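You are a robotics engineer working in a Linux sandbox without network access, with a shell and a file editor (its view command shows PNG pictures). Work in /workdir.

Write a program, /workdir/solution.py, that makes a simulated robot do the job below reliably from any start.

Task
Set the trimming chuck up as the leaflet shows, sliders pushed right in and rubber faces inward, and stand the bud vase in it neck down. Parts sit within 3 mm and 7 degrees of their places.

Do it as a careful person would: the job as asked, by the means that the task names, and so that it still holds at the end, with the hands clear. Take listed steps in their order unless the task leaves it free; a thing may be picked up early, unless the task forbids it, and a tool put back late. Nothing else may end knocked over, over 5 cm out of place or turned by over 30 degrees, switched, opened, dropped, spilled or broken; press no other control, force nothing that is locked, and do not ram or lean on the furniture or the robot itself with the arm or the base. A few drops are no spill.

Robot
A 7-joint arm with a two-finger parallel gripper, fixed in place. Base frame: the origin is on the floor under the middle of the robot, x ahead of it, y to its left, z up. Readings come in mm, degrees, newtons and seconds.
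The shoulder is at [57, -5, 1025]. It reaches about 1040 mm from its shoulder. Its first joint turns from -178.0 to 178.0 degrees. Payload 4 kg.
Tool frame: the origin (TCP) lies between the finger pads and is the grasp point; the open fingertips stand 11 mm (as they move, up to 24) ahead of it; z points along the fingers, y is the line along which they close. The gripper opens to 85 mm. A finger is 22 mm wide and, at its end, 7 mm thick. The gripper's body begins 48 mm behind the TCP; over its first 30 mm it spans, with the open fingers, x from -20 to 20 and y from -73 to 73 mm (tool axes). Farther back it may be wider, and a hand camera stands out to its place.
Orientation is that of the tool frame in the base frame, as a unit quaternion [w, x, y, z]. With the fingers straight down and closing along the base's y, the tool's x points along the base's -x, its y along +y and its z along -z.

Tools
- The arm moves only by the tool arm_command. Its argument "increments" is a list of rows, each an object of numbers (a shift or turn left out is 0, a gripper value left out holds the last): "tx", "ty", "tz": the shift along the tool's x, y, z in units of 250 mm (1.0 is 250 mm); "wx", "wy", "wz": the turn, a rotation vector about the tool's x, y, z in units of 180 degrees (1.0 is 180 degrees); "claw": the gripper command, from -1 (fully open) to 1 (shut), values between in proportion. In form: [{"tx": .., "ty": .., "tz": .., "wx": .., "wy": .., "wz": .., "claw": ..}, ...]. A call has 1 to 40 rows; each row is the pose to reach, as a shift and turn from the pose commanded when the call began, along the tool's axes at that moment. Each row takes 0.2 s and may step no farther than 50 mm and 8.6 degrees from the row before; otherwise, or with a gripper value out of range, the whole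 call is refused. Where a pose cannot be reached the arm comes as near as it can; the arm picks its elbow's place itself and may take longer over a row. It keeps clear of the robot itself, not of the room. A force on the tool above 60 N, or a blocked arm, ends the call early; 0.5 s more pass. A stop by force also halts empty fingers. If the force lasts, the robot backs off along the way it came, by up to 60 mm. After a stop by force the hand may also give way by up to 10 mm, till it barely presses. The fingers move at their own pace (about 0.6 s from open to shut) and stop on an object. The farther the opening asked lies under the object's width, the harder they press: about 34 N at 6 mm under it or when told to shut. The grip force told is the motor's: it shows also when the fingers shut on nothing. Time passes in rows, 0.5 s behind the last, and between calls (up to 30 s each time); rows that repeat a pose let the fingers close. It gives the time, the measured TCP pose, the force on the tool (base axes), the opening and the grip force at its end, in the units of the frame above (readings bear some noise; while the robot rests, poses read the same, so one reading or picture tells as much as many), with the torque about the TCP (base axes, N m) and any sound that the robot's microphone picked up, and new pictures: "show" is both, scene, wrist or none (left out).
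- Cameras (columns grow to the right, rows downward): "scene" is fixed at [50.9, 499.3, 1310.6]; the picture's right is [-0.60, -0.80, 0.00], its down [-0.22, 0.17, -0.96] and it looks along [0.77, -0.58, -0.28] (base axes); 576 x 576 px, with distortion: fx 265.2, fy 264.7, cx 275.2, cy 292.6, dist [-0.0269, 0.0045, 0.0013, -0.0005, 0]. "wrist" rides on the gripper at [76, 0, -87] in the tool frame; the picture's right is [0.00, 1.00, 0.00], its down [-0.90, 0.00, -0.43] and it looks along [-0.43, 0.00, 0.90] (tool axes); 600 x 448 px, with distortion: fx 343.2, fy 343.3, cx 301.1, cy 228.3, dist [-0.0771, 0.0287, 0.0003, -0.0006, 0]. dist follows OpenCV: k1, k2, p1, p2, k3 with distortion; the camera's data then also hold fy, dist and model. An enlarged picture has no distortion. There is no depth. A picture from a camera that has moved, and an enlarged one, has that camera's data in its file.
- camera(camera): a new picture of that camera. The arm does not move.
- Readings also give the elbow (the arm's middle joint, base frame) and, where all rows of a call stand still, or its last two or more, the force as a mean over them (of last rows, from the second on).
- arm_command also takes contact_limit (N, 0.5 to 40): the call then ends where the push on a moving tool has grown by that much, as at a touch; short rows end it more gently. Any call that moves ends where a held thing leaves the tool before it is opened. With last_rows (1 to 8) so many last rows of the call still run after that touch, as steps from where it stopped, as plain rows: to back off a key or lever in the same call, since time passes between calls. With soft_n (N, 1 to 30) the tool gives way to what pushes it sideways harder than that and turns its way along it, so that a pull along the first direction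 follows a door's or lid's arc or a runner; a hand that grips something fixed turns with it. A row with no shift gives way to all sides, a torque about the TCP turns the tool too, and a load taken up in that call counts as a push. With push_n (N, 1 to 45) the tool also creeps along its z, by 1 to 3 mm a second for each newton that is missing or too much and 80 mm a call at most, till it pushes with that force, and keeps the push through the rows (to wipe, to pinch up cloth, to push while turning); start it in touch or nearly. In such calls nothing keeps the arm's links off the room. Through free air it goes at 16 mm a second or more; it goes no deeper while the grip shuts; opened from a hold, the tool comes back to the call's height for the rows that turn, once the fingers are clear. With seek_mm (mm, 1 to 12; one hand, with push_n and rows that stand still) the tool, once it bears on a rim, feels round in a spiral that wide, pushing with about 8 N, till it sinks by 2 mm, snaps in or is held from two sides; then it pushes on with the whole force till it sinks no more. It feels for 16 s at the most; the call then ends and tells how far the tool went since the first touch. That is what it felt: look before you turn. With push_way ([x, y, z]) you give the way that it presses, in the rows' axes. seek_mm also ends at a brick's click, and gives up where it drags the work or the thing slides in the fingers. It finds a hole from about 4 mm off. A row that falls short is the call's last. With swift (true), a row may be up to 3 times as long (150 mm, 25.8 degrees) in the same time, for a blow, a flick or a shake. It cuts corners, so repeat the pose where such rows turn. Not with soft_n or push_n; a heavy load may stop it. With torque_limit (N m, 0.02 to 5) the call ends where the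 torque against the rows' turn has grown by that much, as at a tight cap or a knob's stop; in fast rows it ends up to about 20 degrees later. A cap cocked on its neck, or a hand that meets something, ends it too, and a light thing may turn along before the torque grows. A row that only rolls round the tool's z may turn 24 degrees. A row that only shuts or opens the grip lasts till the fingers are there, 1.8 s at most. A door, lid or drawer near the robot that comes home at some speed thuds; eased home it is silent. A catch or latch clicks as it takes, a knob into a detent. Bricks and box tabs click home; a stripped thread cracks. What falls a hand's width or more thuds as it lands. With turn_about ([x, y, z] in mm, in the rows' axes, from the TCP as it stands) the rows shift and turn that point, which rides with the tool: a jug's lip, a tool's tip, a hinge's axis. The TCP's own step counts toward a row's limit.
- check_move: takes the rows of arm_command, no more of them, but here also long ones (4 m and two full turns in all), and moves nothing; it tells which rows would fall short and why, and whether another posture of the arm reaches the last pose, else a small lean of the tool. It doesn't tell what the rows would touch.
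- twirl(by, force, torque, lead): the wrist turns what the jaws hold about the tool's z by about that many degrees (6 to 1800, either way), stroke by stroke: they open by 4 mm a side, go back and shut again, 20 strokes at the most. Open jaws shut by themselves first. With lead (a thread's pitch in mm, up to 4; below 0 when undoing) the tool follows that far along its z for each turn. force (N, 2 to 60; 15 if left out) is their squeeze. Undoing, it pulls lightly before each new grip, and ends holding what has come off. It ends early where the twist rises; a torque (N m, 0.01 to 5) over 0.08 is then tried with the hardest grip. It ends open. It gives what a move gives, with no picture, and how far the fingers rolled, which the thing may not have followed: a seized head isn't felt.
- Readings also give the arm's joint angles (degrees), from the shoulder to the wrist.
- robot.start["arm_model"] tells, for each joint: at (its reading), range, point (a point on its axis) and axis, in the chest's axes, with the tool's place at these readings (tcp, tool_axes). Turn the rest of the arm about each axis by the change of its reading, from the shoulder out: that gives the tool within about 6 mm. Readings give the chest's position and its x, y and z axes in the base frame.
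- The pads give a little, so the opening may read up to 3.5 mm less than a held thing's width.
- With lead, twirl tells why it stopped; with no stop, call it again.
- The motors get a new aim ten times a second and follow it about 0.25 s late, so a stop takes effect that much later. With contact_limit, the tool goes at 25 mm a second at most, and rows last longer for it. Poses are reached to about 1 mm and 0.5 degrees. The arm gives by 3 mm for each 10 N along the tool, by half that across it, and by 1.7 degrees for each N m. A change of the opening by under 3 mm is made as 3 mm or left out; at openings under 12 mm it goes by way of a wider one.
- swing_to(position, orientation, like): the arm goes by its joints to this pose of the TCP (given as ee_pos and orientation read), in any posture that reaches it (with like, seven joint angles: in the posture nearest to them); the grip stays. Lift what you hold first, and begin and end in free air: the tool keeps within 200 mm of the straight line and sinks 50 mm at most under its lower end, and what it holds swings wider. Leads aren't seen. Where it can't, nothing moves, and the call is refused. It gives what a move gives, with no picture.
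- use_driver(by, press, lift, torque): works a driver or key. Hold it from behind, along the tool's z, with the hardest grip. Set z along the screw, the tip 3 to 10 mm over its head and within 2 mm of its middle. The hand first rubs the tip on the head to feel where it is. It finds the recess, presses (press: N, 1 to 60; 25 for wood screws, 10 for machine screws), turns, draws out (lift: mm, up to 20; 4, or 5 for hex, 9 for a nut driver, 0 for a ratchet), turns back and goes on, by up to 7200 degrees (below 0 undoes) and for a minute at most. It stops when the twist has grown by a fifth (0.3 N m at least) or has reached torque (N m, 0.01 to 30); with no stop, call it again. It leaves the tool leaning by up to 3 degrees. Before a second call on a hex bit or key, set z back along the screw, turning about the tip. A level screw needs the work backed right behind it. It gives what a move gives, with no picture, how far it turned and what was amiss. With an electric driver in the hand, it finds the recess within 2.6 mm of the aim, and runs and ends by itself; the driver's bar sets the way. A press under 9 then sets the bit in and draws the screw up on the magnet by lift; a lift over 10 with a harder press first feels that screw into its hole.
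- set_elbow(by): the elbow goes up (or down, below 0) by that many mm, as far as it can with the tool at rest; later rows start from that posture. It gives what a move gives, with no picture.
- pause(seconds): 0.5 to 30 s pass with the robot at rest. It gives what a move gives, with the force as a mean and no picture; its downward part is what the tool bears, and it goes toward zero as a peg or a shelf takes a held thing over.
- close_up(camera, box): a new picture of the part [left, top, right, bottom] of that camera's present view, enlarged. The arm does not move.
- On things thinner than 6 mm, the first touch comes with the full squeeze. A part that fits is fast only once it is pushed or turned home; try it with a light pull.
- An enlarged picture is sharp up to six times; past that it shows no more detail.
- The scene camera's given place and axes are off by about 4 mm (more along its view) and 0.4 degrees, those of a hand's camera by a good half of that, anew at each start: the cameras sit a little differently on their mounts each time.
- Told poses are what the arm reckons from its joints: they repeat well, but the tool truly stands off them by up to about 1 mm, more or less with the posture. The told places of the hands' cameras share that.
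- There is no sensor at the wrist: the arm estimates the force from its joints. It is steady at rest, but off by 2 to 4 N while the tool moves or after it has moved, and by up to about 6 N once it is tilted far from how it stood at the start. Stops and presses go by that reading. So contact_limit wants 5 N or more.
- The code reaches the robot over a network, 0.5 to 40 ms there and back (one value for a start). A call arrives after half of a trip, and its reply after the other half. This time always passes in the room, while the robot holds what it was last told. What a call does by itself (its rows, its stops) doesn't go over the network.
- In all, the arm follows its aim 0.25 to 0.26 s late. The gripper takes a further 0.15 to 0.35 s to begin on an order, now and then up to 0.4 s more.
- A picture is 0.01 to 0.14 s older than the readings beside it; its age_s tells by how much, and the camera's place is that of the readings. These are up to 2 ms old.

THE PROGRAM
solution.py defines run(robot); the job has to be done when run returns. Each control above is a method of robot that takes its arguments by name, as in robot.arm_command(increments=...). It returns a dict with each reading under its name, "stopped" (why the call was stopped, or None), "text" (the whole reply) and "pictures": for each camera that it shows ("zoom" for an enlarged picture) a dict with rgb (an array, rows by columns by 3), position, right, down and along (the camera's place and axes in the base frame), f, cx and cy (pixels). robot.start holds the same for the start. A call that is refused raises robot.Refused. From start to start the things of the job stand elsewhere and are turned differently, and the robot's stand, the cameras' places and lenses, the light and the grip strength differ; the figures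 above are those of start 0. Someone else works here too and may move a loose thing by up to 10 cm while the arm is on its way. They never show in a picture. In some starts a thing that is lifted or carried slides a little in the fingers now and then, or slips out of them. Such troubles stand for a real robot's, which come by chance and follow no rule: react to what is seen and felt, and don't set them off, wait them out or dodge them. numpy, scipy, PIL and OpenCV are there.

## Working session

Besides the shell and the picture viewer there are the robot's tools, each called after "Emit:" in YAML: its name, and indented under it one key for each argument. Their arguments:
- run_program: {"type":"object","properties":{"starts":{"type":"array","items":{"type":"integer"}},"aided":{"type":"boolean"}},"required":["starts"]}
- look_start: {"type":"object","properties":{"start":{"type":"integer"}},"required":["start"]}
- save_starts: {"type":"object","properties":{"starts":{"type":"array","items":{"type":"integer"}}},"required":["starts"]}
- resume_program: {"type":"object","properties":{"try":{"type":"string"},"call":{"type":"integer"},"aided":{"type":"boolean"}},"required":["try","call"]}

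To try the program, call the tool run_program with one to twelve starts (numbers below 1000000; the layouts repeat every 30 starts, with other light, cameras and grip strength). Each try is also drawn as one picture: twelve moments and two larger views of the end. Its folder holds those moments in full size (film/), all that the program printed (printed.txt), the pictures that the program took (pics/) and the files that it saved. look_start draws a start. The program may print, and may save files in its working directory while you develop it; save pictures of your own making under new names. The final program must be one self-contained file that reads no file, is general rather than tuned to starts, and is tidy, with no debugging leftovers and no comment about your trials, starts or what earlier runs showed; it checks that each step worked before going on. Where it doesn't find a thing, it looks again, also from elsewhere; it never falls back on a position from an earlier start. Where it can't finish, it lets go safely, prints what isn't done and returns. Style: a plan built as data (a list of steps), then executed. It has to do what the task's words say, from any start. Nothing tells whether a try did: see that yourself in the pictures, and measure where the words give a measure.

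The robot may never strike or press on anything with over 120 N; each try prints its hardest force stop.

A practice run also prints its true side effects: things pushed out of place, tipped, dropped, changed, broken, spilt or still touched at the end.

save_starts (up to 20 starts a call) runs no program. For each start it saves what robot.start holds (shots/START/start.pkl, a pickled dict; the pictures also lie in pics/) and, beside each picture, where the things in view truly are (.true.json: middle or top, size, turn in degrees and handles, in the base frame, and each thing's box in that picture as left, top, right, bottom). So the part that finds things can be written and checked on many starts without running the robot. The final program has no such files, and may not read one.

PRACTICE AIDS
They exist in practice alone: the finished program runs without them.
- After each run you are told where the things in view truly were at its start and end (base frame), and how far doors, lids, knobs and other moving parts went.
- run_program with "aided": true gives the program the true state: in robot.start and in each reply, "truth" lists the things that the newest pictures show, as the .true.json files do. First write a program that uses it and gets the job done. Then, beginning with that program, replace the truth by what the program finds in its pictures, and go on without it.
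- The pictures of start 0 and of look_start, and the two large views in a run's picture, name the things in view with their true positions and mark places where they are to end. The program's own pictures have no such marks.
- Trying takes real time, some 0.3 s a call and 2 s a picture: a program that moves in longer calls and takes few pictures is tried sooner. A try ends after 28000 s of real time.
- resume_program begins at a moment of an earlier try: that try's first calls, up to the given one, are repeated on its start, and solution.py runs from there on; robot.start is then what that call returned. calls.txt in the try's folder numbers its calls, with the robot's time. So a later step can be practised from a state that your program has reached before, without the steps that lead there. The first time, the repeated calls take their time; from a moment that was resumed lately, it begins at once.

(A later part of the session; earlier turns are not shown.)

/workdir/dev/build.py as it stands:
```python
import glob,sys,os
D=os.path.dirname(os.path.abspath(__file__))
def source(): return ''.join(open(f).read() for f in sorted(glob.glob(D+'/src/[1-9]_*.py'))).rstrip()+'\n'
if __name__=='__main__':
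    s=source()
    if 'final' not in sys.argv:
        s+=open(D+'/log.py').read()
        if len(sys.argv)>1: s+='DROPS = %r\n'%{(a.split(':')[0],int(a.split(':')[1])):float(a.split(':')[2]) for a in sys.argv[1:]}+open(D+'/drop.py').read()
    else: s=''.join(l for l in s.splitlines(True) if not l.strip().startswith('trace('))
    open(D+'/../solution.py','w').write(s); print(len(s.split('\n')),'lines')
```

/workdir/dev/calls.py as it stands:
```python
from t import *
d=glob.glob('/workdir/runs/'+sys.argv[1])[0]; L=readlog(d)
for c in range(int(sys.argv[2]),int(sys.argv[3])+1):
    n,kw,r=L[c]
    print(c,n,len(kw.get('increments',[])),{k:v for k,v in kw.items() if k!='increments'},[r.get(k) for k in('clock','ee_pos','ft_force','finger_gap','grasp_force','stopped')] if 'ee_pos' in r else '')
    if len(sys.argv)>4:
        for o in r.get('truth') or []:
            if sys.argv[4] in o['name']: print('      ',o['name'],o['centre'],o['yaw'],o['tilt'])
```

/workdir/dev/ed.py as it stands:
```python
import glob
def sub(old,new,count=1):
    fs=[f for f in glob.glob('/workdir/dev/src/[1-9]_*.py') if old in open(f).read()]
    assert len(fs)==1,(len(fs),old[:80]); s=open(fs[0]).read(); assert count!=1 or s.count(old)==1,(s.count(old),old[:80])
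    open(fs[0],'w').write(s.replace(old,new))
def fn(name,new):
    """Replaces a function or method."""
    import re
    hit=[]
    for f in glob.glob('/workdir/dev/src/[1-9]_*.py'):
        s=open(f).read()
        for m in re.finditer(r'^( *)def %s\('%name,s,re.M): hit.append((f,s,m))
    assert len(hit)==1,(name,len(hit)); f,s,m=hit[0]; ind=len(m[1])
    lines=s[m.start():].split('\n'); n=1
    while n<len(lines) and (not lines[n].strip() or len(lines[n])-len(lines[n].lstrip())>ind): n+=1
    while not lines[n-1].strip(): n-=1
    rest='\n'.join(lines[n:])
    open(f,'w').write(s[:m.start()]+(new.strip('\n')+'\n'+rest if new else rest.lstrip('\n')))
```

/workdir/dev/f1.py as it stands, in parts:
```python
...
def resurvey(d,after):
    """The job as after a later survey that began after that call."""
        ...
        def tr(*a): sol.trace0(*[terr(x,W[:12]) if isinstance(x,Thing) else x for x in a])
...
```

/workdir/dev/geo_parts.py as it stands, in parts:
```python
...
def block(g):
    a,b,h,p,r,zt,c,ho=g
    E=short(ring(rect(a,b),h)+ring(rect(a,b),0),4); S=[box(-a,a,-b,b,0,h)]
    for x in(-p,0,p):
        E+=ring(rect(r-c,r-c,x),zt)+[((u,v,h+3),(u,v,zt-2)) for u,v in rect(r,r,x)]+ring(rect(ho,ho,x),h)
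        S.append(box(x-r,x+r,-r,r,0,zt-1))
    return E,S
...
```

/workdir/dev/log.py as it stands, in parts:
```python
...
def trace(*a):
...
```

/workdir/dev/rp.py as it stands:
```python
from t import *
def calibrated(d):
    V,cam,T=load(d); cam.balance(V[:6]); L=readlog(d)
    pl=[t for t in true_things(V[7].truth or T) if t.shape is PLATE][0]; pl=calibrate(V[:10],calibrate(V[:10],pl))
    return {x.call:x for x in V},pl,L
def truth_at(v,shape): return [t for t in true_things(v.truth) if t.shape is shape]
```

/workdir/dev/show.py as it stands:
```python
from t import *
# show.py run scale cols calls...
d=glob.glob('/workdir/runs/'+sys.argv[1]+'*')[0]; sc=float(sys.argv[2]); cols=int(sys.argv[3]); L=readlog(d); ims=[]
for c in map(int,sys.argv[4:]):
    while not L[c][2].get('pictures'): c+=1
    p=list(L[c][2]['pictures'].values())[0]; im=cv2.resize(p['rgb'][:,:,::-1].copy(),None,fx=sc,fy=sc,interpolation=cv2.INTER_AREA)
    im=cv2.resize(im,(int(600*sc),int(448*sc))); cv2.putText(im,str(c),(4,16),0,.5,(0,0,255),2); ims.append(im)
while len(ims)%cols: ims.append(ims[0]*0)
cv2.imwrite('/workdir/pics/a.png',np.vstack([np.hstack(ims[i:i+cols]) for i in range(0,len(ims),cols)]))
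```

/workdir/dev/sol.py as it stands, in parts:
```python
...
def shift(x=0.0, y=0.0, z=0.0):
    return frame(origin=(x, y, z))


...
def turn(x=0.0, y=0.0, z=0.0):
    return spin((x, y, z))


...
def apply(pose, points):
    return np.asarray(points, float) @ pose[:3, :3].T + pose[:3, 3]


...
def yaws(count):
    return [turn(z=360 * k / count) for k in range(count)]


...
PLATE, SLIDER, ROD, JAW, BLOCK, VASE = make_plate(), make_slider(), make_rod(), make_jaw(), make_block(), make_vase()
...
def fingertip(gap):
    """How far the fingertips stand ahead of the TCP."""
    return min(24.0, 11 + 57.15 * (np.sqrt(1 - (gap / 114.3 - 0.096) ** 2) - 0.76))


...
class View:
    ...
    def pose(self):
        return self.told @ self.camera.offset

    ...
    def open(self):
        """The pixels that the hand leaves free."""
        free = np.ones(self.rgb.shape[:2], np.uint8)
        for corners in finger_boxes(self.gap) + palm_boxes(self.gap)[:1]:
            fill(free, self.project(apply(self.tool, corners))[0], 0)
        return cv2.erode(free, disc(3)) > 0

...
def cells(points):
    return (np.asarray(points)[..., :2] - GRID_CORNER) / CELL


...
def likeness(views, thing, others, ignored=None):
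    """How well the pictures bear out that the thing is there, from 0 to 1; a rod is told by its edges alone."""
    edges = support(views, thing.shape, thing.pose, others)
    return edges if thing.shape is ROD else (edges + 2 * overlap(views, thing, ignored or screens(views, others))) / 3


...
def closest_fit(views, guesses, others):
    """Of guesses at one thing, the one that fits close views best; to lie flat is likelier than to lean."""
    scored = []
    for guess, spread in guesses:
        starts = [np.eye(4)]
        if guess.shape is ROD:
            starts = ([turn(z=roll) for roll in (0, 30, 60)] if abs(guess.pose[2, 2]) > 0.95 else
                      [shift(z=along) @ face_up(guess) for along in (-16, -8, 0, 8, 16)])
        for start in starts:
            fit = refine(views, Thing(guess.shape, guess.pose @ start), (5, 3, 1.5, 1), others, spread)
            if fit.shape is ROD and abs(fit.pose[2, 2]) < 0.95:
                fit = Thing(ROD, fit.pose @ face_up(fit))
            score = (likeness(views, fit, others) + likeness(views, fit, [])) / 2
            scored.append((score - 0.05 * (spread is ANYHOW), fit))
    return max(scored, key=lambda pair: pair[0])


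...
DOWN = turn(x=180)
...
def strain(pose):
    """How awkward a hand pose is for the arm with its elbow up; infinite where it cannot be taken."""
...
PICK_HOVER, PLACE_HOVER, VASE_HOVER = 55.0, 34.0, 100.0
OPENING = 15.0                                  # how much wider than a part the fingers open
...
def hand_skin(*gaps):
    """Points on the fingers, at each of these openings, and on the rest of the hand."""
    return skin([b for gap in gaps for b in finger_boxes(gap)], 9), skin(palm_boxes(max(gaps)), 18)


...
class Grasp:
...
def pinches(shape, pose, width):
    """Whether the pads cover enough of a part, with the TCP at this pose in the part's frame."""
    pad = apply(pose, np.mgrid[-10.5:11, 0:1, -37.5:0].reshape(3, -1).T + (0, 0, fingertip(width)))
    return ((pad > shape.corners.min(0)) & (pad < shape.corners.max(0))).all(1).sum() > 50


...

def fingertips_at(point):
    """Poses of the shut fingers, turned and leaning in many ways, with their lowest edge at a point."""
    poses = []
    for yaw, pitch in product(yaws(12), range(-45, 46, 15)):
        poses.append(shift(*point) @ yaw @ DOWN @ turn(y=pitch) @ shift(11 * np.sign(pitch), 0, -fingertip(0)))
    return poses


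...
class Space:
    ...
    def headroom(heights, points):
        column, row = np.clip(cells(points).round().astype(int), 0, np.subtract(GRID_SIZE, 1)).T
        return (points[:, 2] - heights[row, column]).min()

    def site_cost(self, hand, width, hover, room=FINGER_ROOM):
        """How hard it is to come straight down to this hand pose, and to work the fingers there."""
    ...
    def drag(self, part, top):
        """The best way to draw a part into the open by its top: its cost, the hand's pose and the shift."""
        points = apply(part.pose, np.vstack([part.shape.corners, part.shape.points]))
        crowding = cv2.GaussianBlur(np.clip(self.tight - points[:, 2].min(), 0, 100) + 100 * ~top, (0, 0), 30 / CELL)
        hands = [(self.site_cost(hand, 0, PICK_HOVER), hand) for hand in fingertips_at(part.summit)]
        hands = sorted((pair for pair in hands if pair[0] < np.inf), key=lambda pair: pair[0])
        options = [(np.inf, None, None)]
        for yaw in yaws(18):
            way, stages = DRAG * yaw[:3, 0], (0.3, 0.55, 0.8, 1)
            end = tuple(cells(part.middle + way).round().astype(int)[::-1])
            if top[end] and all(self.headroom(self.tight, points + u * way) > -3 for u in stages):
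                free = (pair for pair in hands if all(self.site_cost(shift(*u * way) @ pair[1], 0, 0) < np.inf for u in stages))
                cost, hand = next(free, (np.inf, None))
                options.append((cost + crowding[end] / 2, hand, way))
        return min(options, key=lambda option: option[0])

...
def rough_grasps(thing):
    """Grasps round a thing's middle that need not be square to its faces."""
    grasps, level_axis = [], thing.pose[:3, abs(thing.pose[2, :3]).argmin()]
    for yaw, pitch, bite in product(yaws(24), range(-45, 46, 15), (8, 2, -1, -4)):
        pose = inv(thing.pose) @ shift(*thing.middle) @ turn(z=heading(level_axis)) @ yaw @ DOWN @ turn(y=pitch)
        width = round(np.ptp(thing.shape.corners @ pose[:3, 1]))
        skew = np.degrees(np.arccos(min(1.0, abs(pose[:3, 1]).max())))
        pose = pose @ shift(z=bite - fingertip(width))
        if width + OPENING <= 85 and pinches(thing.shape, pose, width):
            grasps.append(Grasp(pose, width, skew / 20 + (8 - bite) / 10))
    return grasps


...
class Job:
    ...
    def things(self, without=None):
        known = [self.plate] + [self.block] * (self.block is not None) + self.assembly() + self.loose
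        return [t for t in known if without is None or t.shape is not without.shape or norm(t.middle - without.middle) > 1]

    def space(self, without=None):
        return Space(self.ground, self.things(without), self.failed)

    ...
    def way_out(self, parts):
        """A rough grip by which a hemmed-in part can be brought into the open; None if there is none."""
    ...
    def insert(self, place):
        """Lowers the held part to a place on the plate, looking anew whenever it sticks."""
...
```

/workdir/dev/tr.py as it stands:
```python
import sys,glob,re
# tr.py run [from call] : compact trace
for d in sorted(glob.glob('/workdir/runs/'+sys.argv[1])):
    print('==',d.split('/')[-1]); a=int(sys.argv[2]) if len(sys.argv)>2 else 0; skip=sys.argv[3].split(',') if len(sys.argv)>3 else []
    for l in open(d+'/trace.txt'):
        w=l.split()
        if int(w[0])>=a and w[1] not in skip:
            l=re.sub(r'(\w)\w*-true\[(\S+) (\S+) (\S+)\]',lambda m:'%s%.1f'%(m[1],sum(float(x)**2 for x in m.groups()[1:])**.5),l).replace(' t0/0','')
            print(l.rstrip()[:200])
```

View /workdir/pics/a.png

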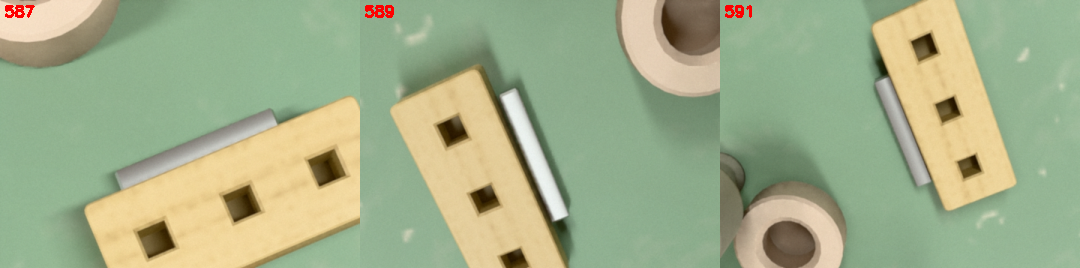

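```bash
cd /workdir/dev; cat f2.py; cat > /tmp/e1.py <<'EOF'
import sys; sys.path.insert(0,'/workdir/dev')
from ed import *
fn('fingertips_at','''
def fingertips_at(point):
    """Poses of the shut fingers, turned and leaning in many ways, with their lowest edge or their middle at a point."""
    leans = [(0, 0)] + [(pitch, 11 if pitch >= 0 else -11) for pitch in range(-45, 46, 15)]
    return [shift(*point) @ yaw @ DOWN @ turn(y=pitch) @ shift(edge, 0, -fingertip(0))
            for yaw, (pitch, edge) in product(yaws(24), leans)]
''')
sub('''    for yaw, pitch, bite in product(yaws(24), range(-45, 46, 15), (8, 2, -1, -4)):''','''    for yaw, pitch, bite, aside in product(yaws(24), range(-45, 46, 15), (8, 2, -1, -4), (0, -9, 9)):''')
sub('''        pose = pose @ shift(z=bite - fingertip(width))
        if width + OPENING <= 85 and pinches(thing.shape, pose, width):
            grasps.append(Grasp(pose, width, skew / 20 + (8 - bite) / 10))''','''        pose = pose @ shift(aside, 0, bite - fingertip(width))
        if width + OPENING <= 85 and pinches(thing.shape, pose, width):
            grasps.append(Grasp(pose, width, skew / 20 + (8 - bite) / 10 + abs(aside) / 9))''')
sub('''            score = (likeness(views, fit, others) + likeness(views, fit, [])) / 2
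''','''            score = (likeness(views, fit, others) + likeness(views, fit, [])) / 2
            trace('   parts', likeness(views, fit, others), likeness(views, fit, []), fit) if score > 0.55 else 0
''')
EOF
python3 /tmp/e1.py; cat > f7.py <<'EOF'
from f1 import *
d='/workdir/runs/'+sys.argv[1]; tr=sol.trace0
sol.trace0=lambda *a: tr(*a) if a[0].strip() in ('parts','closer','way out','drag') else None
job,W=resurvey(d,[int(sys.argv[2])]); shape={'rod':ROD,'jaw':JAW,'slider':SLIDER,'vase':VASE}[sys.argv[3]]
parts=[t for t in job.loose if t.shape is shape and abs(t.pose[2,2])<.9]
t0=time.time(); m=job.way_out(parts); print(time.time()-t0, m and (m.thing.pose@m.grasp.pose)[:3].round(2))
t0=time.time(); print(job.space(parts[0]).drag(parts[0],job.top),time.time()-t0, parts[0].pose.round(2))
EOF
python3 f7.py 026_start0 187 rod
```

```text
from f1 import *
# every re-survey of a run
for run in sys.argv[1:]:
    d='/workdir/runs/'+run; calls=[int(l.split()[0]) for l in open(d+'/trace.txt') if 'TROUBLE' in l and 'practice' in l]
    print('==',run); job,W=resurvey(d,calls)
       parts 0.74 0.56 r11.2 t90/90
       parts 0.74 0.56 r8.2 t90/90
       parts 0.95 0.72 r1.3 t90/90
       parts 0.67 0.55 r8.5 t90/90
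       parts 0.66 0.56 r19.2 t90/90
       parts 0.76 0.63 r11.4 t91/90
       parts 0.75 0.62 r9.5 t91/90
       parts 0.90 0.74 r1.9 t91/90
       parts 0.63 0.53 r3.9 t95/90
       parts 0.66 0.56 r17.8 t86/90
    closer 3 0.84 r1.3 t90/90
   time 26 [('rod', 0), ('rod', 1), ('slider', 0), ('slider', 1), ('slider', 2)]
    way out inf None None
0.6514253616333008 None
(inf, None, None) 0.08955574035644531 [[  -0.      0.99   -0.16  617.42]
 [   0.      0.16    0.99 -157.47]
 [   1.      0.     -0.    746.14]
 [   0.      0.      0.      1.  ]]
```

```bash
cd /workdir/dev; cat > f8.py <<'EOF'
from f1 import *
d='/workdir/runs/'+sys.argv[1]; sol.trace0=lambda *a:None
job,W=resurvey(d,[int(sys.argv[2])])
rod=[t for t in job.loose if t.shape is ROD and abs(t.pose[2,2])<.9][0]; sp=job.space(rod)
pickle.dump((job.ground,job.top,job.level,[(t.shape.name,t.pose) for t in job.things()],rod.pose),open('/tmp/st.pkl','wb'))
print(job.block.pose.round(2), apply(inv(job.block.pose),rod.middle), rod.summit)
c=cells(rod.middle).round().astype(int); w=np.s_[c[1]-50:c[1]+50,c[0]-50:c[0]+50]
R=[]
for h in fingertips_at(rod.summit):
    f,p=(apply(h,x) for x in hand_skin(0,15)); R.append((round(sp.headroom(sp.tight,f),1),round(sp.headroom(sp.fair,p),1),round(strain(h),1),*h[:3,2].round(2),*h[:3,3].round()))
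for r in sorted(set(R),key=lambda r:-min(r[0],r[1]))[:8]: print(r)
ims=[]
for h in (job.ground,sp.tight):
    im=cv2.applyColorMap(np.clip((h[w]-job.level)*2,0,255).astype(np.uint8),cv2.COLORMAP_JET); im=cv2.resize(im,None,fx=4,fy=4,interpolation=0)
    P=(cells(apply(rod.pose,ROD.corners))-c+50.5)*4; cv2.polylines(im,[cv2.convexHull(P.astype(np.int32))],True,(255,255,255))
    ims.append(im[::-1])
cv2.imwrite('/workdir/pics/a.png',np.hstack(ims))
EOF
python3 f8.py 026_start0 187
```

```text
   time 22 [('rod', 0), ('rod', 1), ('slider', 0), ('slider', 1), ('slider', 2)]
[[  -0.18   -0.98   -0.    583.72]
 [   0.98   -0.18   -0.   -133.9 ]
 [   0.     -0.      1.    741.14]
 [   0.      0.      0.      1.  ]] [  5.71 -29.47   5.  ] [ 611.66 -122.95  751.14]
(10.0, 3.5, 0.0, 0.0, -0.0, -1.0, 623.0, -123.0, 775.0)
(10.0, 3.5, 0.0, 0.0, -0.0, -1.0, 622.0, -120.0, 775.0)
(-6.7, 53.2, 0.9, 0.25, 0.07, -0.97, 616.0, -122.0, 777.0)
(-6.7, 29.3, 0.0, 0.25, 0.07, -0.97, 616.0, -122.0, 777.0)
(-7.4, 43.9, inf, 0.48, 0.13, -0.87, 609.0, -124.0, 777.0)
(-7.4, 53.2, 1.4, 0.26, 0.0, -0.97, 616.0, -123.0, 777.0)
(-7.4, 43.9, inf, 0.5, -0.0, -0.87, 609.0, -123.0, 777.0)
(-7.4, 29.3, 0.3, 0.26, -0.0, -0.97, 616.0, -123.0, 777.0)
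```

View /workdir/pics/a.png

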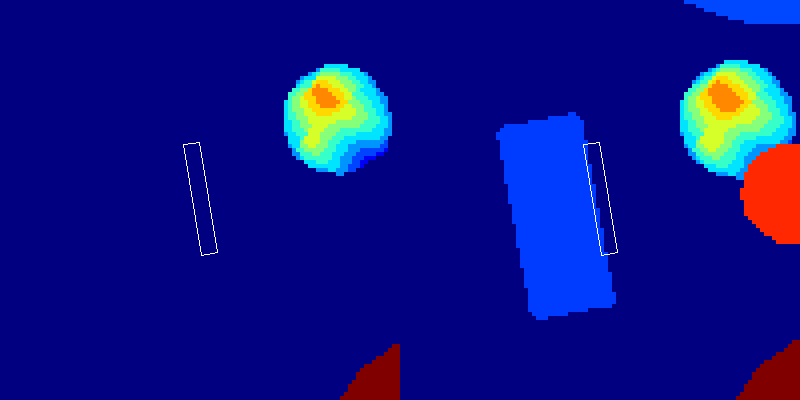

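```bash
cd /workdir/dev; cat > /tmp/e1.py <<'EOF'
import sys; sys.path.insert(0,'/workdir/dev')
from ed import *
fn('fingertips_at','''
def fingertips_at(point):
    """Poses of the shut fingers, turned and leaning in many ways, with their lowest edge or their middle at a point."""
    leans = [(0, 0)] + [(side * pitch, side * 11) for pitch in (0, 15, 30, 45) for side in (1, -1)]
    return [shift(*point) @ yaw @ DOWN @ turn(y=pitch) @ shift(edge, 0, -fingertip(0))
            for yaw, (pitch, edge) in product(yaws(24), leans)]
''')
sub('''        hands = [(self.site_cost(hand, 0, PICK_HOVER), hand) for hand in fingertips_at(part.summit)]''',
'''        hands = [(self.site_cost(hand, 0, PICK_HOVER, 0), hand) for hand in fingertips_at(part.summit)]''')
sub('''self.site_cost(shift(*u * way) @ pair[1], 0, 0) < np.inf''','''self.site_cost(shift(*u * way) @ pair[1], 0, 0, 0) < np.inf''')
sub('''            score = (likeness(views, fit, others) + likeness(views, fit, [])) / 2
            trace('   parts', likeness(views, fit, others), likeness(views, fit, []), fit) if score > 0.55 else 0
''','''            score = (2 * likeness(views, fit, others) + likeness(views, fit, [])) / 3
''')
EOF
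python3 /tmp/e1.py; python3 f7.py 026_start0 187 rod; grep -h "closer" ../runs/02[0-6]*/trace.txt | awk '{print $4, $5}' | sed 's/-true\[/ /' | awk '{print $1,$2, sqrt($3*$3+$4*$4)}' | sort | awk '$3>6' | tail -20
```

```text
    closer 3 0.87 r1.3 t90/90
   time 25 [('rod', 0), ('rod', 1), ('slider', 0), ('slider', 1), ('slider', 2)]
    way out inf None None
1.1449990272521973 None
(3.6493222309403084, array([[  -0.97,   -0.26,   -0.  ,  622.29],
       [  -0.26,    0.97,    0.  , -120.1 ],
       [   0.  ,    0.  ,   -1.  ,  775.14],
       [   0.  ,    0.  ,    0.  ,    1.  ]]), array([ 32.5 , -56.29,   0.  ])) 0.10228753089904785 [[  -0.      0.99   -0.16  617.42]
 [   0.      0.16    0.99 -157.47]
 [   1.      0.     -0.    746.14]
 [   0.      0.      0.      1.  ]]
0.66 rod 16.1
0.66 rod 44.5
0.71 rod 16
0.72 rod 53.3
0.74 rod 16.6
0.79 rod 56.6
0.82 rod 60.9
0.95 rod 55.9
0.98 rod 20
1.00 rod 62.5
1.00 rod 64.5
1.00 rod 64.6
1.00 rod 66.6
1.00 rod 94.7
1.00 rod 95.2
1.00 rod 95.2
1.00 rod 95.2
1.00 rod 95.4
1.00 rod 95.5
1.00 rod 95.8
```

```bash
cd /workdir; python3 dev/build.py rod:1:0.3 vase:1:0.3
```

```text
1745 lines
```

Emit:
run_program:
  starts: [0,5,12,19]
  aided: true

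```text
start 0: the program ran to its end; ended at 936 s after 507 calls; force stops 0; side effects: none; picture: runs/027_start0/film.png
truly, at the start (base frame, mm): chuck plate middle [720.0, 105.0, 753.0], turned -90.0 degrees; chuck slider middle [649.0, 336.0, 758.0], turned 144.0 degrees; square rod middle [578.0, -98.0, 781.0], turned -80.0 degrees; chuck jaw middle [571.0, 279.0, 754.0], turned 166.0 degrees; chuck slider middle [627.0, 279.0, 758.0], turned -1.0 degrees; square rod middle [585.0, -134.0, 781.0], turned -80.0 degrees; chuck jaw middle [727.0, 342.0, 754.0], turned 91.0 degrees; chuck slider middle [800.0, 269.0, 758.0], turned 52.0 degrees; square rod middle [591.0, -169.0, 781.0], turned -80.0 degrees; chuck jaw middle [556.0, 94.0, 754.0], turned -78.0 degrees; upturned bud vase middle [731.0, -120.0, 793.0], turned -54.0 degrees; red thumb nut middle [660.0, -365.0, 876.0], turned -90.0 degrees; rod block middle [585.0, -134.0, 752.0], turned -80.0 degrees; brush bridge middle [660.0, -450.0, 853.0], turned -90.0 degrees; new screen middle [660.0, -450.0, 827.0], turned -90.0 degrees; red thumb nut middle [660.0, -535.0, 876.0], turned -90.0 degrees
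truly, at the end (base frame, mm): chuck plate middle [720.0, 105.0, 753.0], turned -90.0 degrees; chuck slider middle [749.0, 154.0, 770.0], turned -120.0 degrees; square rod middle [665.0, 104.0, 803.0], turned -90.0 degrees; chuck jaw middle [674.0, 104.0, 836.0], turned 180.0 degrees; chuck slider middle [664.0, 104.0, 770.0], turned 0.0 degrees; square rod middle [749.0, 154.0, 803.0], turned 60.0 degrees; chuck jaw middle [745.0, 63.0, 836.0], turned -60.0 degrees; chuck slider middle [749.0, 57.0, 770.0], turned -60.0 degrees; chuck jaw middle [744.0, 146.0, 836.0], turned 60.0 degrees; upturned bud vase middle [722.0, 104.0, 820.0], turned -120.0 degrees; bisque collar middle [696.0, -73.0, 755.0], turned -85.0 degrees; leaflet middle [971.0, 56.0, 873.0], turned -87.0 degrees; rod block middle [583.0, -134.0, 752.0], turned -80.0 degrees
Trouble: practice drop of a rod.
Trouble: practice drop of a vase.
Trouble: the vase is not where it was seen.
Trouble: the vase is not where it was seen.
Done: the chuck is set up and the vase stands in it.

start 5: the program ran to its end; ended at 3158 s after 1506 calls; force stops 0; side effects: none; picture: runs/027_start5/film.png
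truly, at the start (base frame, mm): chuck plate middle [662.0, 4.0, 753.0], turned -93.0 degrees; chuck slider middle [556.0, 252.0, 758.0], turned 106.0 degrees; square rod middle [500.0, -159.0, 781.0], turned -87.0 degrees; chuck jaw middle [483.0, 93.0, 754.0], turned -111.0 degrees; chuck slider middle [535.0, 179.0, 758.0], turned 0.0 degrees; square rod middle [502.0, -195.0, 781.0], turned -87.0 degrees; chuck jaw middle [504.0, -23.0, 754.0], turned -15.0 degrees; chuck slider middle [621.0, 165.0, 758.0], turned -34.0 degrees; square rod middle [504.0, -231.0, 781.0], turned -87.0 degrees; chuck jaw middle [714.0, 192.0, 754.0], turned 129.0 degrees; upturned bud vase middle [665.0, -248.0, 793.0], turned -140.0 degrees; rod block middle [502.0, -195.0, 752.0], turned -87.0 degrees; red thumb nut middle [610.0, -465.0, 876.0], turned -90.0 degrees; brush bridge middle [610.0, -550.0, 853.0], turned -90.0 degrees; new screen middle [610.0, -550.0, 827.0], turned -90.0 degrees; strainer stand middle [610.0, -550.0, 811.0], turned -90.0 degrees
truly, at the end (base frame, mm): chuck plate middle [662.0, 4.0, 753.0], turned -93.0 degrees; chuck slider middle [693.0, 51.0, 770.0], turned 57.0 degrees; square rod middle [607.0, 7.0, 803.0], turned -93.0 degrees; chuck jaw middle [483.0, 93.0, 754.0], turned -111.0 degrees; chuck slider middle [606.0, 7.0, 770.0], turned -3.0 degrees; square rod middle [693.0, 51.0, 803.0], turned 57.0 degrees; chuck jaw middle [504.0, -23.0, 754.0], turned -15.0 degrees; chuck slider middle [688.0, -46.0, 770.0], turned -63.0 degrees; square rod middle [547.0, -161.0, 758.0], turned -61.0 degrees; chuck jaw middle [714.0, 192.0, 754.0], turned 129.0 degrees; upturned bud vase middle [665.0, -248.0, 793.0], turned -140.0 degrees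; bisque collar middle [658.0, -196.0, 755.0], turned -113.0 degrees; leaflet middle [925.0, 5.0, 873.0], turned -90.0 degrees; rod block middle [502.0, -195.0, 752.0], turned -88.0 degrees
Trouble: practice drop of a rod.
Trouble: the rod is not where it was seen.
Trouble: no loose rod is in sight.
Trouble: no loose rod is in sight.
Trouble: no loose rod is in sight.
Trouble: no rod can be reached.
Trouble: no rod can be reached.
Trouble: no loose rod is in sight.
Trouble: no loose rod is in sight.
Trouble: no loose rod is in sight.
Trouble: no loose rod is in sight.
Trouble: no loose rod is in sight.
Trouble: no loose rod is in sight.
Trouble: no loose rod is in sight.
Not done: stand a rod in slider 3; put a jaw on rod 1, rubber face inward; put a jaw on rod 2, rubber face inward; put a jaw on rod 3, rubber face inward; stand the vase neck down between the jaws

start 12: the program ran to its end; ended at 666 s after 405 calls; force stops 0; side effects: none; picture: runs/027_start12/film.png
truly, at the start (base frame, mm): chuck plate middle [638.0, 55.0, 753.0], turned -93.0 degrees; chuck slider middle [586.0, 222.0, 758.0], turned -73.0 degrees; square rod middle [619.0, -136.0, 781.0], turned -95.0 degrees; chuck jaw middle [533.0, 315.0, 754.0], turned 142.0 degrees; chuck slider middle [660.0, 262.0, 758.0], turned 30.0 degrees; square rod middle [616.0, -172.0, 781.0], turned -95.0 degrees; chuck jaw middle [762.0, 285.0, 754.0], turned -41.0 degrees; chuck slider middle [728.0, 227.0, 758.0], turned 45.0 degrees; square rod middle [613.0, -208.0, 781.0], turned -95.0 degrees; chuck jaw middle [475.0, 192.0, 754.0], turned 127.0 degrees; upturned bud vase middle [760.0, -199.0, 793.0], turned 48.0 degrees
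truly, at the end (base frame, mm): chuck plate middle [638.0, 55.0, 753.0], turned -93.0 degrees; chuck slider middle [582.0, 58.0, 770.0], turned 177.0 degrees; square rod middle [582.0, 58.0, 803.0], turned -93.0 degrees; chuck jaw middle [590.0, 58.0, 836.0], turned 177.0 degrees; chuck slider middle [669.0, 103.0, 770.0], turned 57.0 degrees; square rod middle [663.0, 6.0, 803.0], turned 116.0 degrees; chuck jaw middle [660.0, 14.0, 836.0], turned -63.0 degrees; chuck slider middle [663.0, 5.0, 770.0], turned -63.0 degrees; chuck jaw middle [664.0, 95.0, 836.0], turned 57.0 degrees; upturned bud vase middle [637.0, 56.0, 820.0], turned 146.0 degrees; bisque collar middle [695.0, -140.0, 755.0], turned -90.0 degrees; leaflet middle [932.0, 6.0, 873.0], turned -85.0 degrees; rod block middle [615.0, -171.0, 752.0], turned -95.0 degrees
Trouble: the slider is not where it was seen.
Trouble: practice drop of a rod.
Trouble: practice drop of a vase.
Trouble: the vase is not where it was seen.
Done: the chuck is set up and the vase stands in it.

start 19: the program ran to its end; ended at 1344 s after 681 calls; force stops 0; side effects: none; picture: runs/027_start19/film.png
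truly, at the start (base frame, mm): chuck plate middle [558.0, 3.0, 753.0], turned -88.0 degrees; chuck slider middle [394.0, 55.0, 758.0], turned -162.0 degrees; square rod middle [440.0, -172.0, 781.0], turned -112.0 degrees; chuck jaw middle [386.0, 233.0, 754.0], turned 150.0 degrees; chuck slider middle [634.0, 185.0, 758.0], turned -90.0 degrees; square rod middle [426.0, -206.0, 781.0], turned -112.0 degrees; chuck jaw middle [460.0, 237.0, 754.0], turned 99.0 degrees; chuck slider middle [535.0, 177.0, 758.0], turned 16.0 degrees; square rod middle [412.0, -239.0, 781.0], turned -112.0 degrees; chuck jaw middle [629.0, 251.0, 754.0], turned -112.0 degrees; upturned bud vase middle [565.0, -212.0, 793.0], turned -118.0 degrees
truly, at the end (base frame, mm): chuck plate middle [558.0, 3.0, 753.0], turned -88.0 degrees; chuck slider middle [502.0, 2.0, 770.0], turned -178.0 degrees; square rod middle [584.0, 52.0, 803.0], turned -28.0 degrees; chuck jaw middle [580.0, 44.0, 836.0], turned 62.0 degrees; chuck slider middle [584.0, 53.0, 770.0], turned -118.0 degrees; square rod middle [588.0, -43.0, 803.0], turned 32.0 degrees; chuck jaw middle [584.0, -36.0, 836.0], turned -58.0 degrees; chuck slider middle [588.0, -44.0, 770.0], turned -58.0 degrees; square rod middle [503.0, 2.0, 803.0], turned -88.0 degrees; chuck jaw middle [512.0, 2.0, 836.0], turned -178.0 degrees; upturned bud vase middle [700.0, 39.0, 768.0], turned -1.0 degrees; leaflet middle [829.0, 32.0, 873.0], turned -91.0 degrees; bisque collar middle [528.0, -171.0, 755.0], turned -90.0 degrees
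Trouble: practice drop of a rod.
Trouble: a rod was hemmed in and had to be drawn out.
Trouble: a rod was hemmed in and had to be drawn out.
Trouble: a rod was hemmed in and had to be drawn out.
Trouble: a rod was hemmed in and had to be drawn out.
Trouble: practice drop of a vase.
Trouble: no vase can be reached.
Trouble: no vase can be reached.
Trouble: no vase can be reached.
Trouble: no vase can be reached.
Trouble: no vase can be reached.
Trouble: no vase can be reached.
Trouble: no vase can be reached.
Trouble: no vase can be reached.
Not done: stand the vase neck down between the jaws
```

```bash
cd /workdir/dev; S=inspect,plate,hold,ref,lowered,gripped,confirm,pushed,fallen; python3 tr.py 027_start0 100 $S | grep -v "STEP\|survey" | head -50;  python3 tr.py 027_start12 100 $S | grep -v "STEP\|survey" | head -50; python3 tr.py 027_start19 100 $S | grep -v "STEP\|survey" | head -70
```

```text
== 027_start0
105 choose [591.5 -169.2 781.9] cost 0.38 0.38 width 10 lean 15.00 None
108 look 0.91 r1.0
116 TROUBLE practice drop of a rod
141 rods [2.8 9.2 9.4]
148 closer 3 0.76 r1.7 t88/90
155 closer 3 0.80 r0.5 t90/90
155 choose [584.8 -134.1 781.0] cost 0.38 0.38 width 10 lean 15.00 None
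158 look 0.94 r0.7
171 choose [578.6 -98.7 781.0] cost 0.00 0.00 width 10 lean 0.00 None
174 look 0.96 r0.8
187 choose [633.3 -29.4 745.0] cost 2.61 5.07 width 10 lean 120.00 [562.5 -277.5 776.0]
190 look 0.87 r2.6 t90/90
198 choose [562.5 -277.5 776.0] cost 0.00 0.32 width 10 lean 0.00 None
202 look 0.99 r1.2
215 choose [557.4 93.7 754.0] cost 0.80 1.48 width 22 lean 15.00 None
218 look 0.95 j1.1
231 choose [571.9 279.3 754.0] cost 0.00 1.10 width 22 lean 0.00 None
234 look 0.90 j0.9
247 choose [728.9 342.2 754.0] cost 0.76 1.85 width 22 lean 30.00 None
251 look 0.93 j1.8
264 choose [731.2 -120.0 794.1] cost 0.72 0.37 width 56 lean 15.00 None
268 look 0.97 v1.0
276 TROUBLE practice drop of a vase
307 closer 3 0.61 v42.9 t90/90
314 closer 3 0.63 v20.9 t90/90
321 closer 3 0.61 v182.0 t90/90
327 closer 3 0.40 v276.2 t0/90
333 closer 3 0.45 v249.0 t90/90
340 closer 3 0.45 v248.9 t90/90
348 closer 3 0.20 v191.8 t23/90
348 way out 3.02 66 1.65
351 look 0.54 v21.5 t90/90
351 TROUBLE the vase is not where it was seen
383 closer 3 0.57 v302.0 t90/90
390 closer 3 0.60 v45.3 t65/90
397 closer 3 0.62 v21.7 t90/90
403 closer 3 0.49 v284.1 t0/90
409 closer 3 0.42 v283.2 t90/90
416 closer 3 0.41 v282.1 t90/90
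424 closer 3 0.27 v190.7 t21/90
424 way out 4.18 56 1.90
428 look 0.54 v21.4 t90/90
428 TROUBLE the vase is not where it was seen
458 closer 3 0.87 v2.2 t90/90
458 way out 4.72 66 2.35
461 look 0.93 v2.2 t90/90
469 choose [592.5 295.0 768.1] cost 0.00 8.23 width 56 lean 90.00 [560.0 -275.0 768.1]
472 look 0.86 v1.3 t90/90
480 choose [560.0 -275.0 768.1] cost 3.15 2.69 width 56 lean 30.00 None
== 027_start12
133 choose [615.5 -170.7 780.3] cost 0.00 0.00 width 10 lean 0.00 None
136 look 0.90 r1.3
144 TROUBLE practice drop of a rod
168 rods [9.9 2.7 9.5]
174 closer 3 0.77 r1.8 t90/90
180 closer 3 0.79 r1.9 t90/90
180 choose [612.0 -206.6 780.4] cost 0.00 0.00 width 10 lean 0.00 None
184 look 0.87 r1.2
197 choose [618.3 -134.9 780.4] cost 0.00 0.00 width 10 lean 0.00 None
200 look 0.87 r1.2
213 choose [602.8 -97.2 744.4] cost 4.88 9.38 width 10 lean 90.00 [525.0 -295.0 774.1]
216 look 0.95 r1.5 t90/90
224 choose [525.0 -295.0 774.1] cost 0.00 0.00 width 10 lean 0.00 None
228 look 0.97 r1.4
241 choose [475.3 194.3 753.4] cost 0.15 1.10 width 22 lean 0.00 None
244 look 0.95 j1.2
257 choose [533.6 317.1 753.4] cost 0.00 1.10 width 22 lean 0.00 None
260 look 0.90 j1.3
273 choose [762.2 287.1 753.4] cost 1.00 1.85 width 22 lean 30.00 None
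276 look 0.97 j1.0
289 choose [760.0 -196.8 792.9] cost 0.73 0.37 width 56 lean 15.00 None
293 look 0.92 v1.6
301 TROUBLE practice drop of a vase
332 closer 3 0.88 v1.3 t90/90
332 choose [795.5 -144.8 767.7] cost 2.33 7.54 width 56 lean 120.00 [537.5 257.5 767.3]
335 look 0.84 v1.4 t90/90
343 choose [537.5 257.5 767.3] cost 3.17 1.05 width 56 lean 30.00 None
348 look 0.51 v7.2 t90/90
348 TROUBLE the vase is not where it was seen
380 closer 3 0.93 v1.1 t90/90
380 choose [530.9 249.4 767.0] cost 3.27 1.05 width 56 lean 30.00 None
383 look 0.83 v1.1 t90/90
== 027_start19
107 choose [412.4 -238.3 781.1] cost 0.00 0.00 width 10 lean 0.00 None
111 look 0.91 r1.0
119 TROUBLE practice drop of a rod
145 rods [3.2 10.0 9.9]
152 closer 3 0.90 r0.7 t90/90
152 choose [425.5 -204.6 780.7] cost 0.00 0.00 width 10 lean 0.00 None
156 look 0.95 r1.4
169 choose [439.2 -171.3 780.7] cost 0.00 0.00 width 10 lean 0.00 None
173 look 0.97 r1.1
186 way out inf None None
186 drag 2.78 [-11.3 -64.0 0.0] [0.0 -0.0 -1.0]
190 TROUBLE a rod was hemmed in and had to be drawn out
218 rods [3.0 3.4 3.1]
224 closer 3 0.84 r1.5 t90/90
224 way out inf None None
224 drag 1.51 [-11.3 -64.0 0.0] [0.0 -0.0 -1.0]
229 TROUBLE a rod was hemmed in and had to be drawn out
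255 rods [3.6 3.1 2.8]
262 closer 3 0.89 r1.4 t90/90
262 way out inf None None
262 drag 1.44 [-11.3 -64.0 0.0] [0.0 -0.0 -1.0]
267 TROUBLE a rod was hemmed in and had to be drawn out
295 rods [3.4 3.6 2.6]
302 closer 3 0.78 r1.3 t90/90
302 way out inf None None
302 drag 1.33 [-32.5 -56.3 0.0] [0.0 -0.0 -1.0]
307 TROUBLE a rod was hemmed in and had to be drawn out
335 rods [3.0 3.1 3.3]
341 closer 3 0.31 r44.0 t37/90
348 closer 3 0.89 r0.7 t90/90
348 choose [485.9 -264.6 744.4] cost 0.70 6.96 width 10 lean 90.00 [440.0 -357.5 744.4]
352 look 0.99 r0.8 t90/90
360 choose [440.0 -357.5 744.4] cost 2.21 2.75 width 10 lean 60.00 None
363 look 0.95 r0.6 t90/90
376 choose [459.9 238.2 753.4] cost 0.35 1.10 width 22 lean 0.00 None
379 look 0.98 j0.7
392 choose [385.7 233.8 753.4] cost 0.40 1.10 width 22 lean 0.00 None
395 look 0.91 j0.9
408 choose [629.0 252.1 753.4] cost 0.00 1.10 width 22 lean 0.00 None
411 look 0.97 j0.6
424 choose [565.2 -211.9 793.2] cost 0.00 0.30 width 56 lean 0.00 None
427 look 0.97 v0.2
435 TROUBLE practice drop of a vase
465 closer 3 0.88 v1.4 t90/90
465 way out inf None None
465 TROUBLE no vase can be reached
495 closer 3 0.88 v1.5 t90/90
495 way out inf None None
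495 TROUBLE no vase can be reached
525 closer 3 0.88 v1.3 t90/90
525 way out inf None None
525 TROUBLE no vase can be reached
556 closer 3 0.87 v1.5 t90/90
556 way out inf None None
556 TROUBLE no vase can be reached
588 closer 3 0.88 v1.7 t90/90
588 way out inf None None
588 TROUBLE no vase can be reached
619 closer 3 0.88 v1.4 t90/90
619 way out inf None None
619 TROUBLE no vase can be reached
649 closer 3 0.88 v1.4 t90/90
649 way out inf None None
649 TROUBLE no vase can be reached
679 closer 3 0.88 v1.1 t90/90
679 way out inf None None
679 TROUBLE no vase can be reached
```

View /workdir/runs/027_start19/film.png

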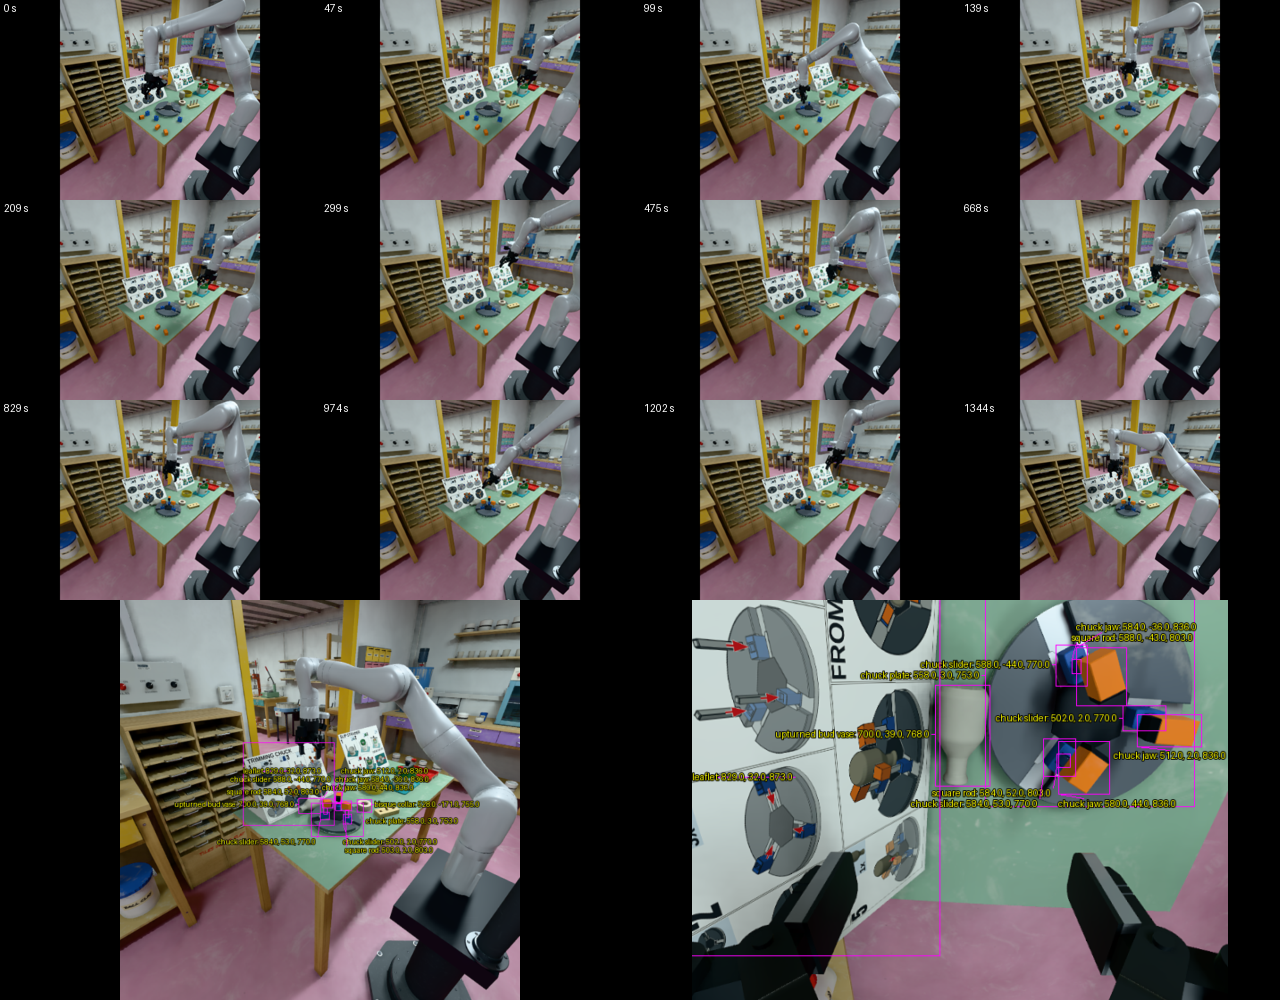

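```bash
cd /workdir/dev; S=inspect,plate,hold,ref,lowered,gripped,confirm,pushed,fallen; python3 tr.py 027_start5 100 $S | grep -v "STEP\|survey" | head -40; python3 calls.py 027_start0 300 315 close_up; python3 calls.py 027_start5 140 160 close_up
```

```text
== 027_start5
104 choose [502.9 -230.8 781.0] cost 0.00 0.00 width 10 lean 0.00 None
107 look 0.88 r0.8
115 TROUBLE practice drop of a rod
139 rods [4.0 9.8 7.2]
145 closer 3 0.47 r29.1
152 closer 3 0.49 r17.9 t90/67
159 closer 3 0.43 r18.2 t90/67
180 rods [3.9 9.9 7.2]
186 closer 3 0.50 r31.2 t13/0
192 closer 3 0.47 r17.8 t90/67
199 closer 3 0.43 r18.1 t90/67
199 choose [500.7 -194.9 780.5] cost 0.00 0.00 width 10 lean 0.00 None
203 look 0.93 r0.8
216 choose [499.1 -159.0 780.5] cost 0.00 0.00 width 10 lean 0.00 None
220 look 0.39 r1.5 t0/5
220 TROUBLE the rod is not where it was seen
246 rods [3.3 4.0 7.2]
252 closer 3 0.46 r66.0 t13/5
259 closer 3 0.42 r79.1 t0/5
266 closer 3 0.47 r17.1 t90/67
272 closer 3 0.48 r16.7 t90/67
293 rods [3.8 4.4 6.7]
299 closer 3 0.47 r66.0 t13/5
305 closer 3 0.39 r72.6 t5/5
312 closer 3 0.50 r16.8 t90/67
319 closer 3 0.46 r17.0 t90/67
319 choose [499.3 -159.2 780.9] cost 0.00 0.00 width 10 lean 0.00 None
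323 look 0.83 r1.3 t0/5
356 TROUBLE no loose rod is in sight
381 rods [3.6 4.5 3.8]
387 closer 3 0.45 r86.4 t10/68
394 closer 3 0.49 r15.4 t90/68
401 closer 3 0.50 r15.0 t90/68
408 closer 3 0.42 r26.9 t57/0
415 closer 3 0.42 r37.1 t71/0
435 rods [3.5 4.1 3.6]
441 closer 3 0.46 r87.9 t12/68
448 closer 3 0.50 r15.4 t90/68
455 closer 3 0.54 r15.4 t90/68
300 arm_command 13 {} [466.6, [701.7, 98.0, 1029.5], [-0.5, -0.3, -0.6], 85.2, 0.1, None]
301 close_up 0 {'camera': 'wrist', 'box': [131, 14, 476, 272]} 
302 arm_command 16 {} [484.1, [722.5, 5.0, 982.9], [-0.3, 1.6, -0.3], 85.2, 0.0, None]
303 close_up 0 {'camera': 'wrist', 'box': [161, 64, 415, 254]} 
304 arm_command 16 {} [487.9, [793.8, 8.2, 1013.8], [-1.1, 1.3, -0.6], 84.8, 0.0, None]
305 close_up 0 {'camera': 'wrist', 'box': [205, 80, 394, 222]} 
306 arm_command 26 {} [493.7, [793.4, 1.9, 1014.5], [0.1, 0.4, -0.3], 84.8, 0.0, None]
307 close_up 0 {'camera': 'wrist', 'box': [188, 78, 423, 253]} 
308 arm_command 16 {} [498.0, [705.3, 6.5, 985.6], [0.6, 1.3, -0.1], 85.2, 0.0, None]
309 close_up 0 {'camera': 'wrist', 'box': [143, 32, 440, 253]} 
310 arm_command 16 {} [501.8, [776.0, 10.1, 1017.0], [-1.2, 0.2, -0.6], 84.8, 0.0, None]
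311 close_up 0 {'camera': 'wrist', 'box': [208, 71, 418, 227]} 
312 set_elbow 0 {'by': 200} [503.4, [776.1, 10.1, 1017.8], [0.2, 0.1, -0.7], 85.2, 0.2, None]
313 arm_command 26 {} [509.2, [776.3, 3.6, 1017.6], [0.3, 1.1, 0.0], 85.2, 0.0, None]
314 close_up 0 {'camera': 'wrist', 'box': [182, 75, 412, 247]} 
315 arm_command 18 {} [514.0, [739.8, 135.6, 973.7], [0.8, -0.2, -1.0], 85.2, 0.1, None]
140 arm_command 2 {} [198.3, [417.9, -182.0, 996.5], [-1.8, -0.6, -0.1], 85.0, 0.1, None]
141 close_up 0 {'camera': 'wrist', 'box': [235, 109, 350, 194]} 
142 arm_command 17 {} [202.3, [504.6, -223.0, 1016.7], [-2.0, 0.2, -0.9], 85.0, 0.1, None]
143 close_up 0 {'camera': 'wrist', 'box': [234, 102, 371, 204]} 
144 arm_command 26 {} [208.1, [501.7, -228.7, 1016.8], [-0.1, 0.1, 1.6], 85.0, 0.0, None]
145 close_up 0 {'camera': 'wrist', 'box': [208, 94, 400, 238]} 
146 set_elbow 0 {'by': 200} [210.5, [501.9, -228.8, 1016.9], [-1.6, 0.5, 1.1], 85.0, 0.1, None]
147 arm_command 19 {} [214.9, [434.0, -114.5, 978.2], [0.1, -2.0, 1.2], 85.0, 0.1, None]
148 close_up 0 {'camera': 'wrist', 'box': [216, 99, 382, 223]} 
149 arm_command 18 {} [219.1, [544.1, -145.5, 1007.2], [-1.0, -0.7, -0.9], 85.0, 0.0, None]
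150 close_up 0 {'camera': 'wrist', 'box': [233, 89, 383, 202]} 
151 arm_command 26 {} [224.9, [542.1, -152.0, 1007.0], [-1.2, -0.1, 0.2], 85.0, 0.0, None]
152 close_up 0 {'camera': 'wrist', 'box': [208, 85, 396, 226]} 
153 set_elbow 0 {'by': 200} [227.7, [542.1, -152.2, 1007.2], [-0.6, -1.7, 1.5], 85.0, 0.1, None]
154 arm_command 17 {} [231.7, [432.9, -115.7, 964.3], [1.2, -2.5, 1.4], 85.0, 0.0, None]
155 close_up 0 {'camera': 'wrist', 'box': [206, 81, 391, 219]} 
156 arm_command 17 {} [235.7, [542.2, -146.1, 993.0], [-3.4, -0.7, 1.1], 85.0, 0.2, None]
157 close_up 0 {'camera': 'wrist', 'box': [226, 90, 390, 213]} 
158 arm_command 26 {} [241.5, [540.5, -151.3, 993.1], [-2.2, -1.5, 1.0], 85.0, 0.1, None]
159 close_up 0 {'camera': 'wrist', 'box': [207, 85, 396, 226]} 
160 set_elbow 0 {'by': 200} [244.7, [540.6, -151.6, 993.4], [-3.0, -0.7, -0.3], 85.0, 0.1, None]
```

```bash
cd /workdir/dev; python3 show.py 027_start5 0.6 3 148 150 152; cp ../pics/a.png ../pics/b.png; python3 show.py 027_start0 0.6 3 309 311 314; python3 -c "
import cv2,numpy as np
a=cv2.imread('/workdir/pics/a.png');b=cv2.imread('/workdir/pics/b.png');cv2.imwrite('/workdir/pics/a.png',np.vstack([b,a]))"
```

```text
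(no output)
```

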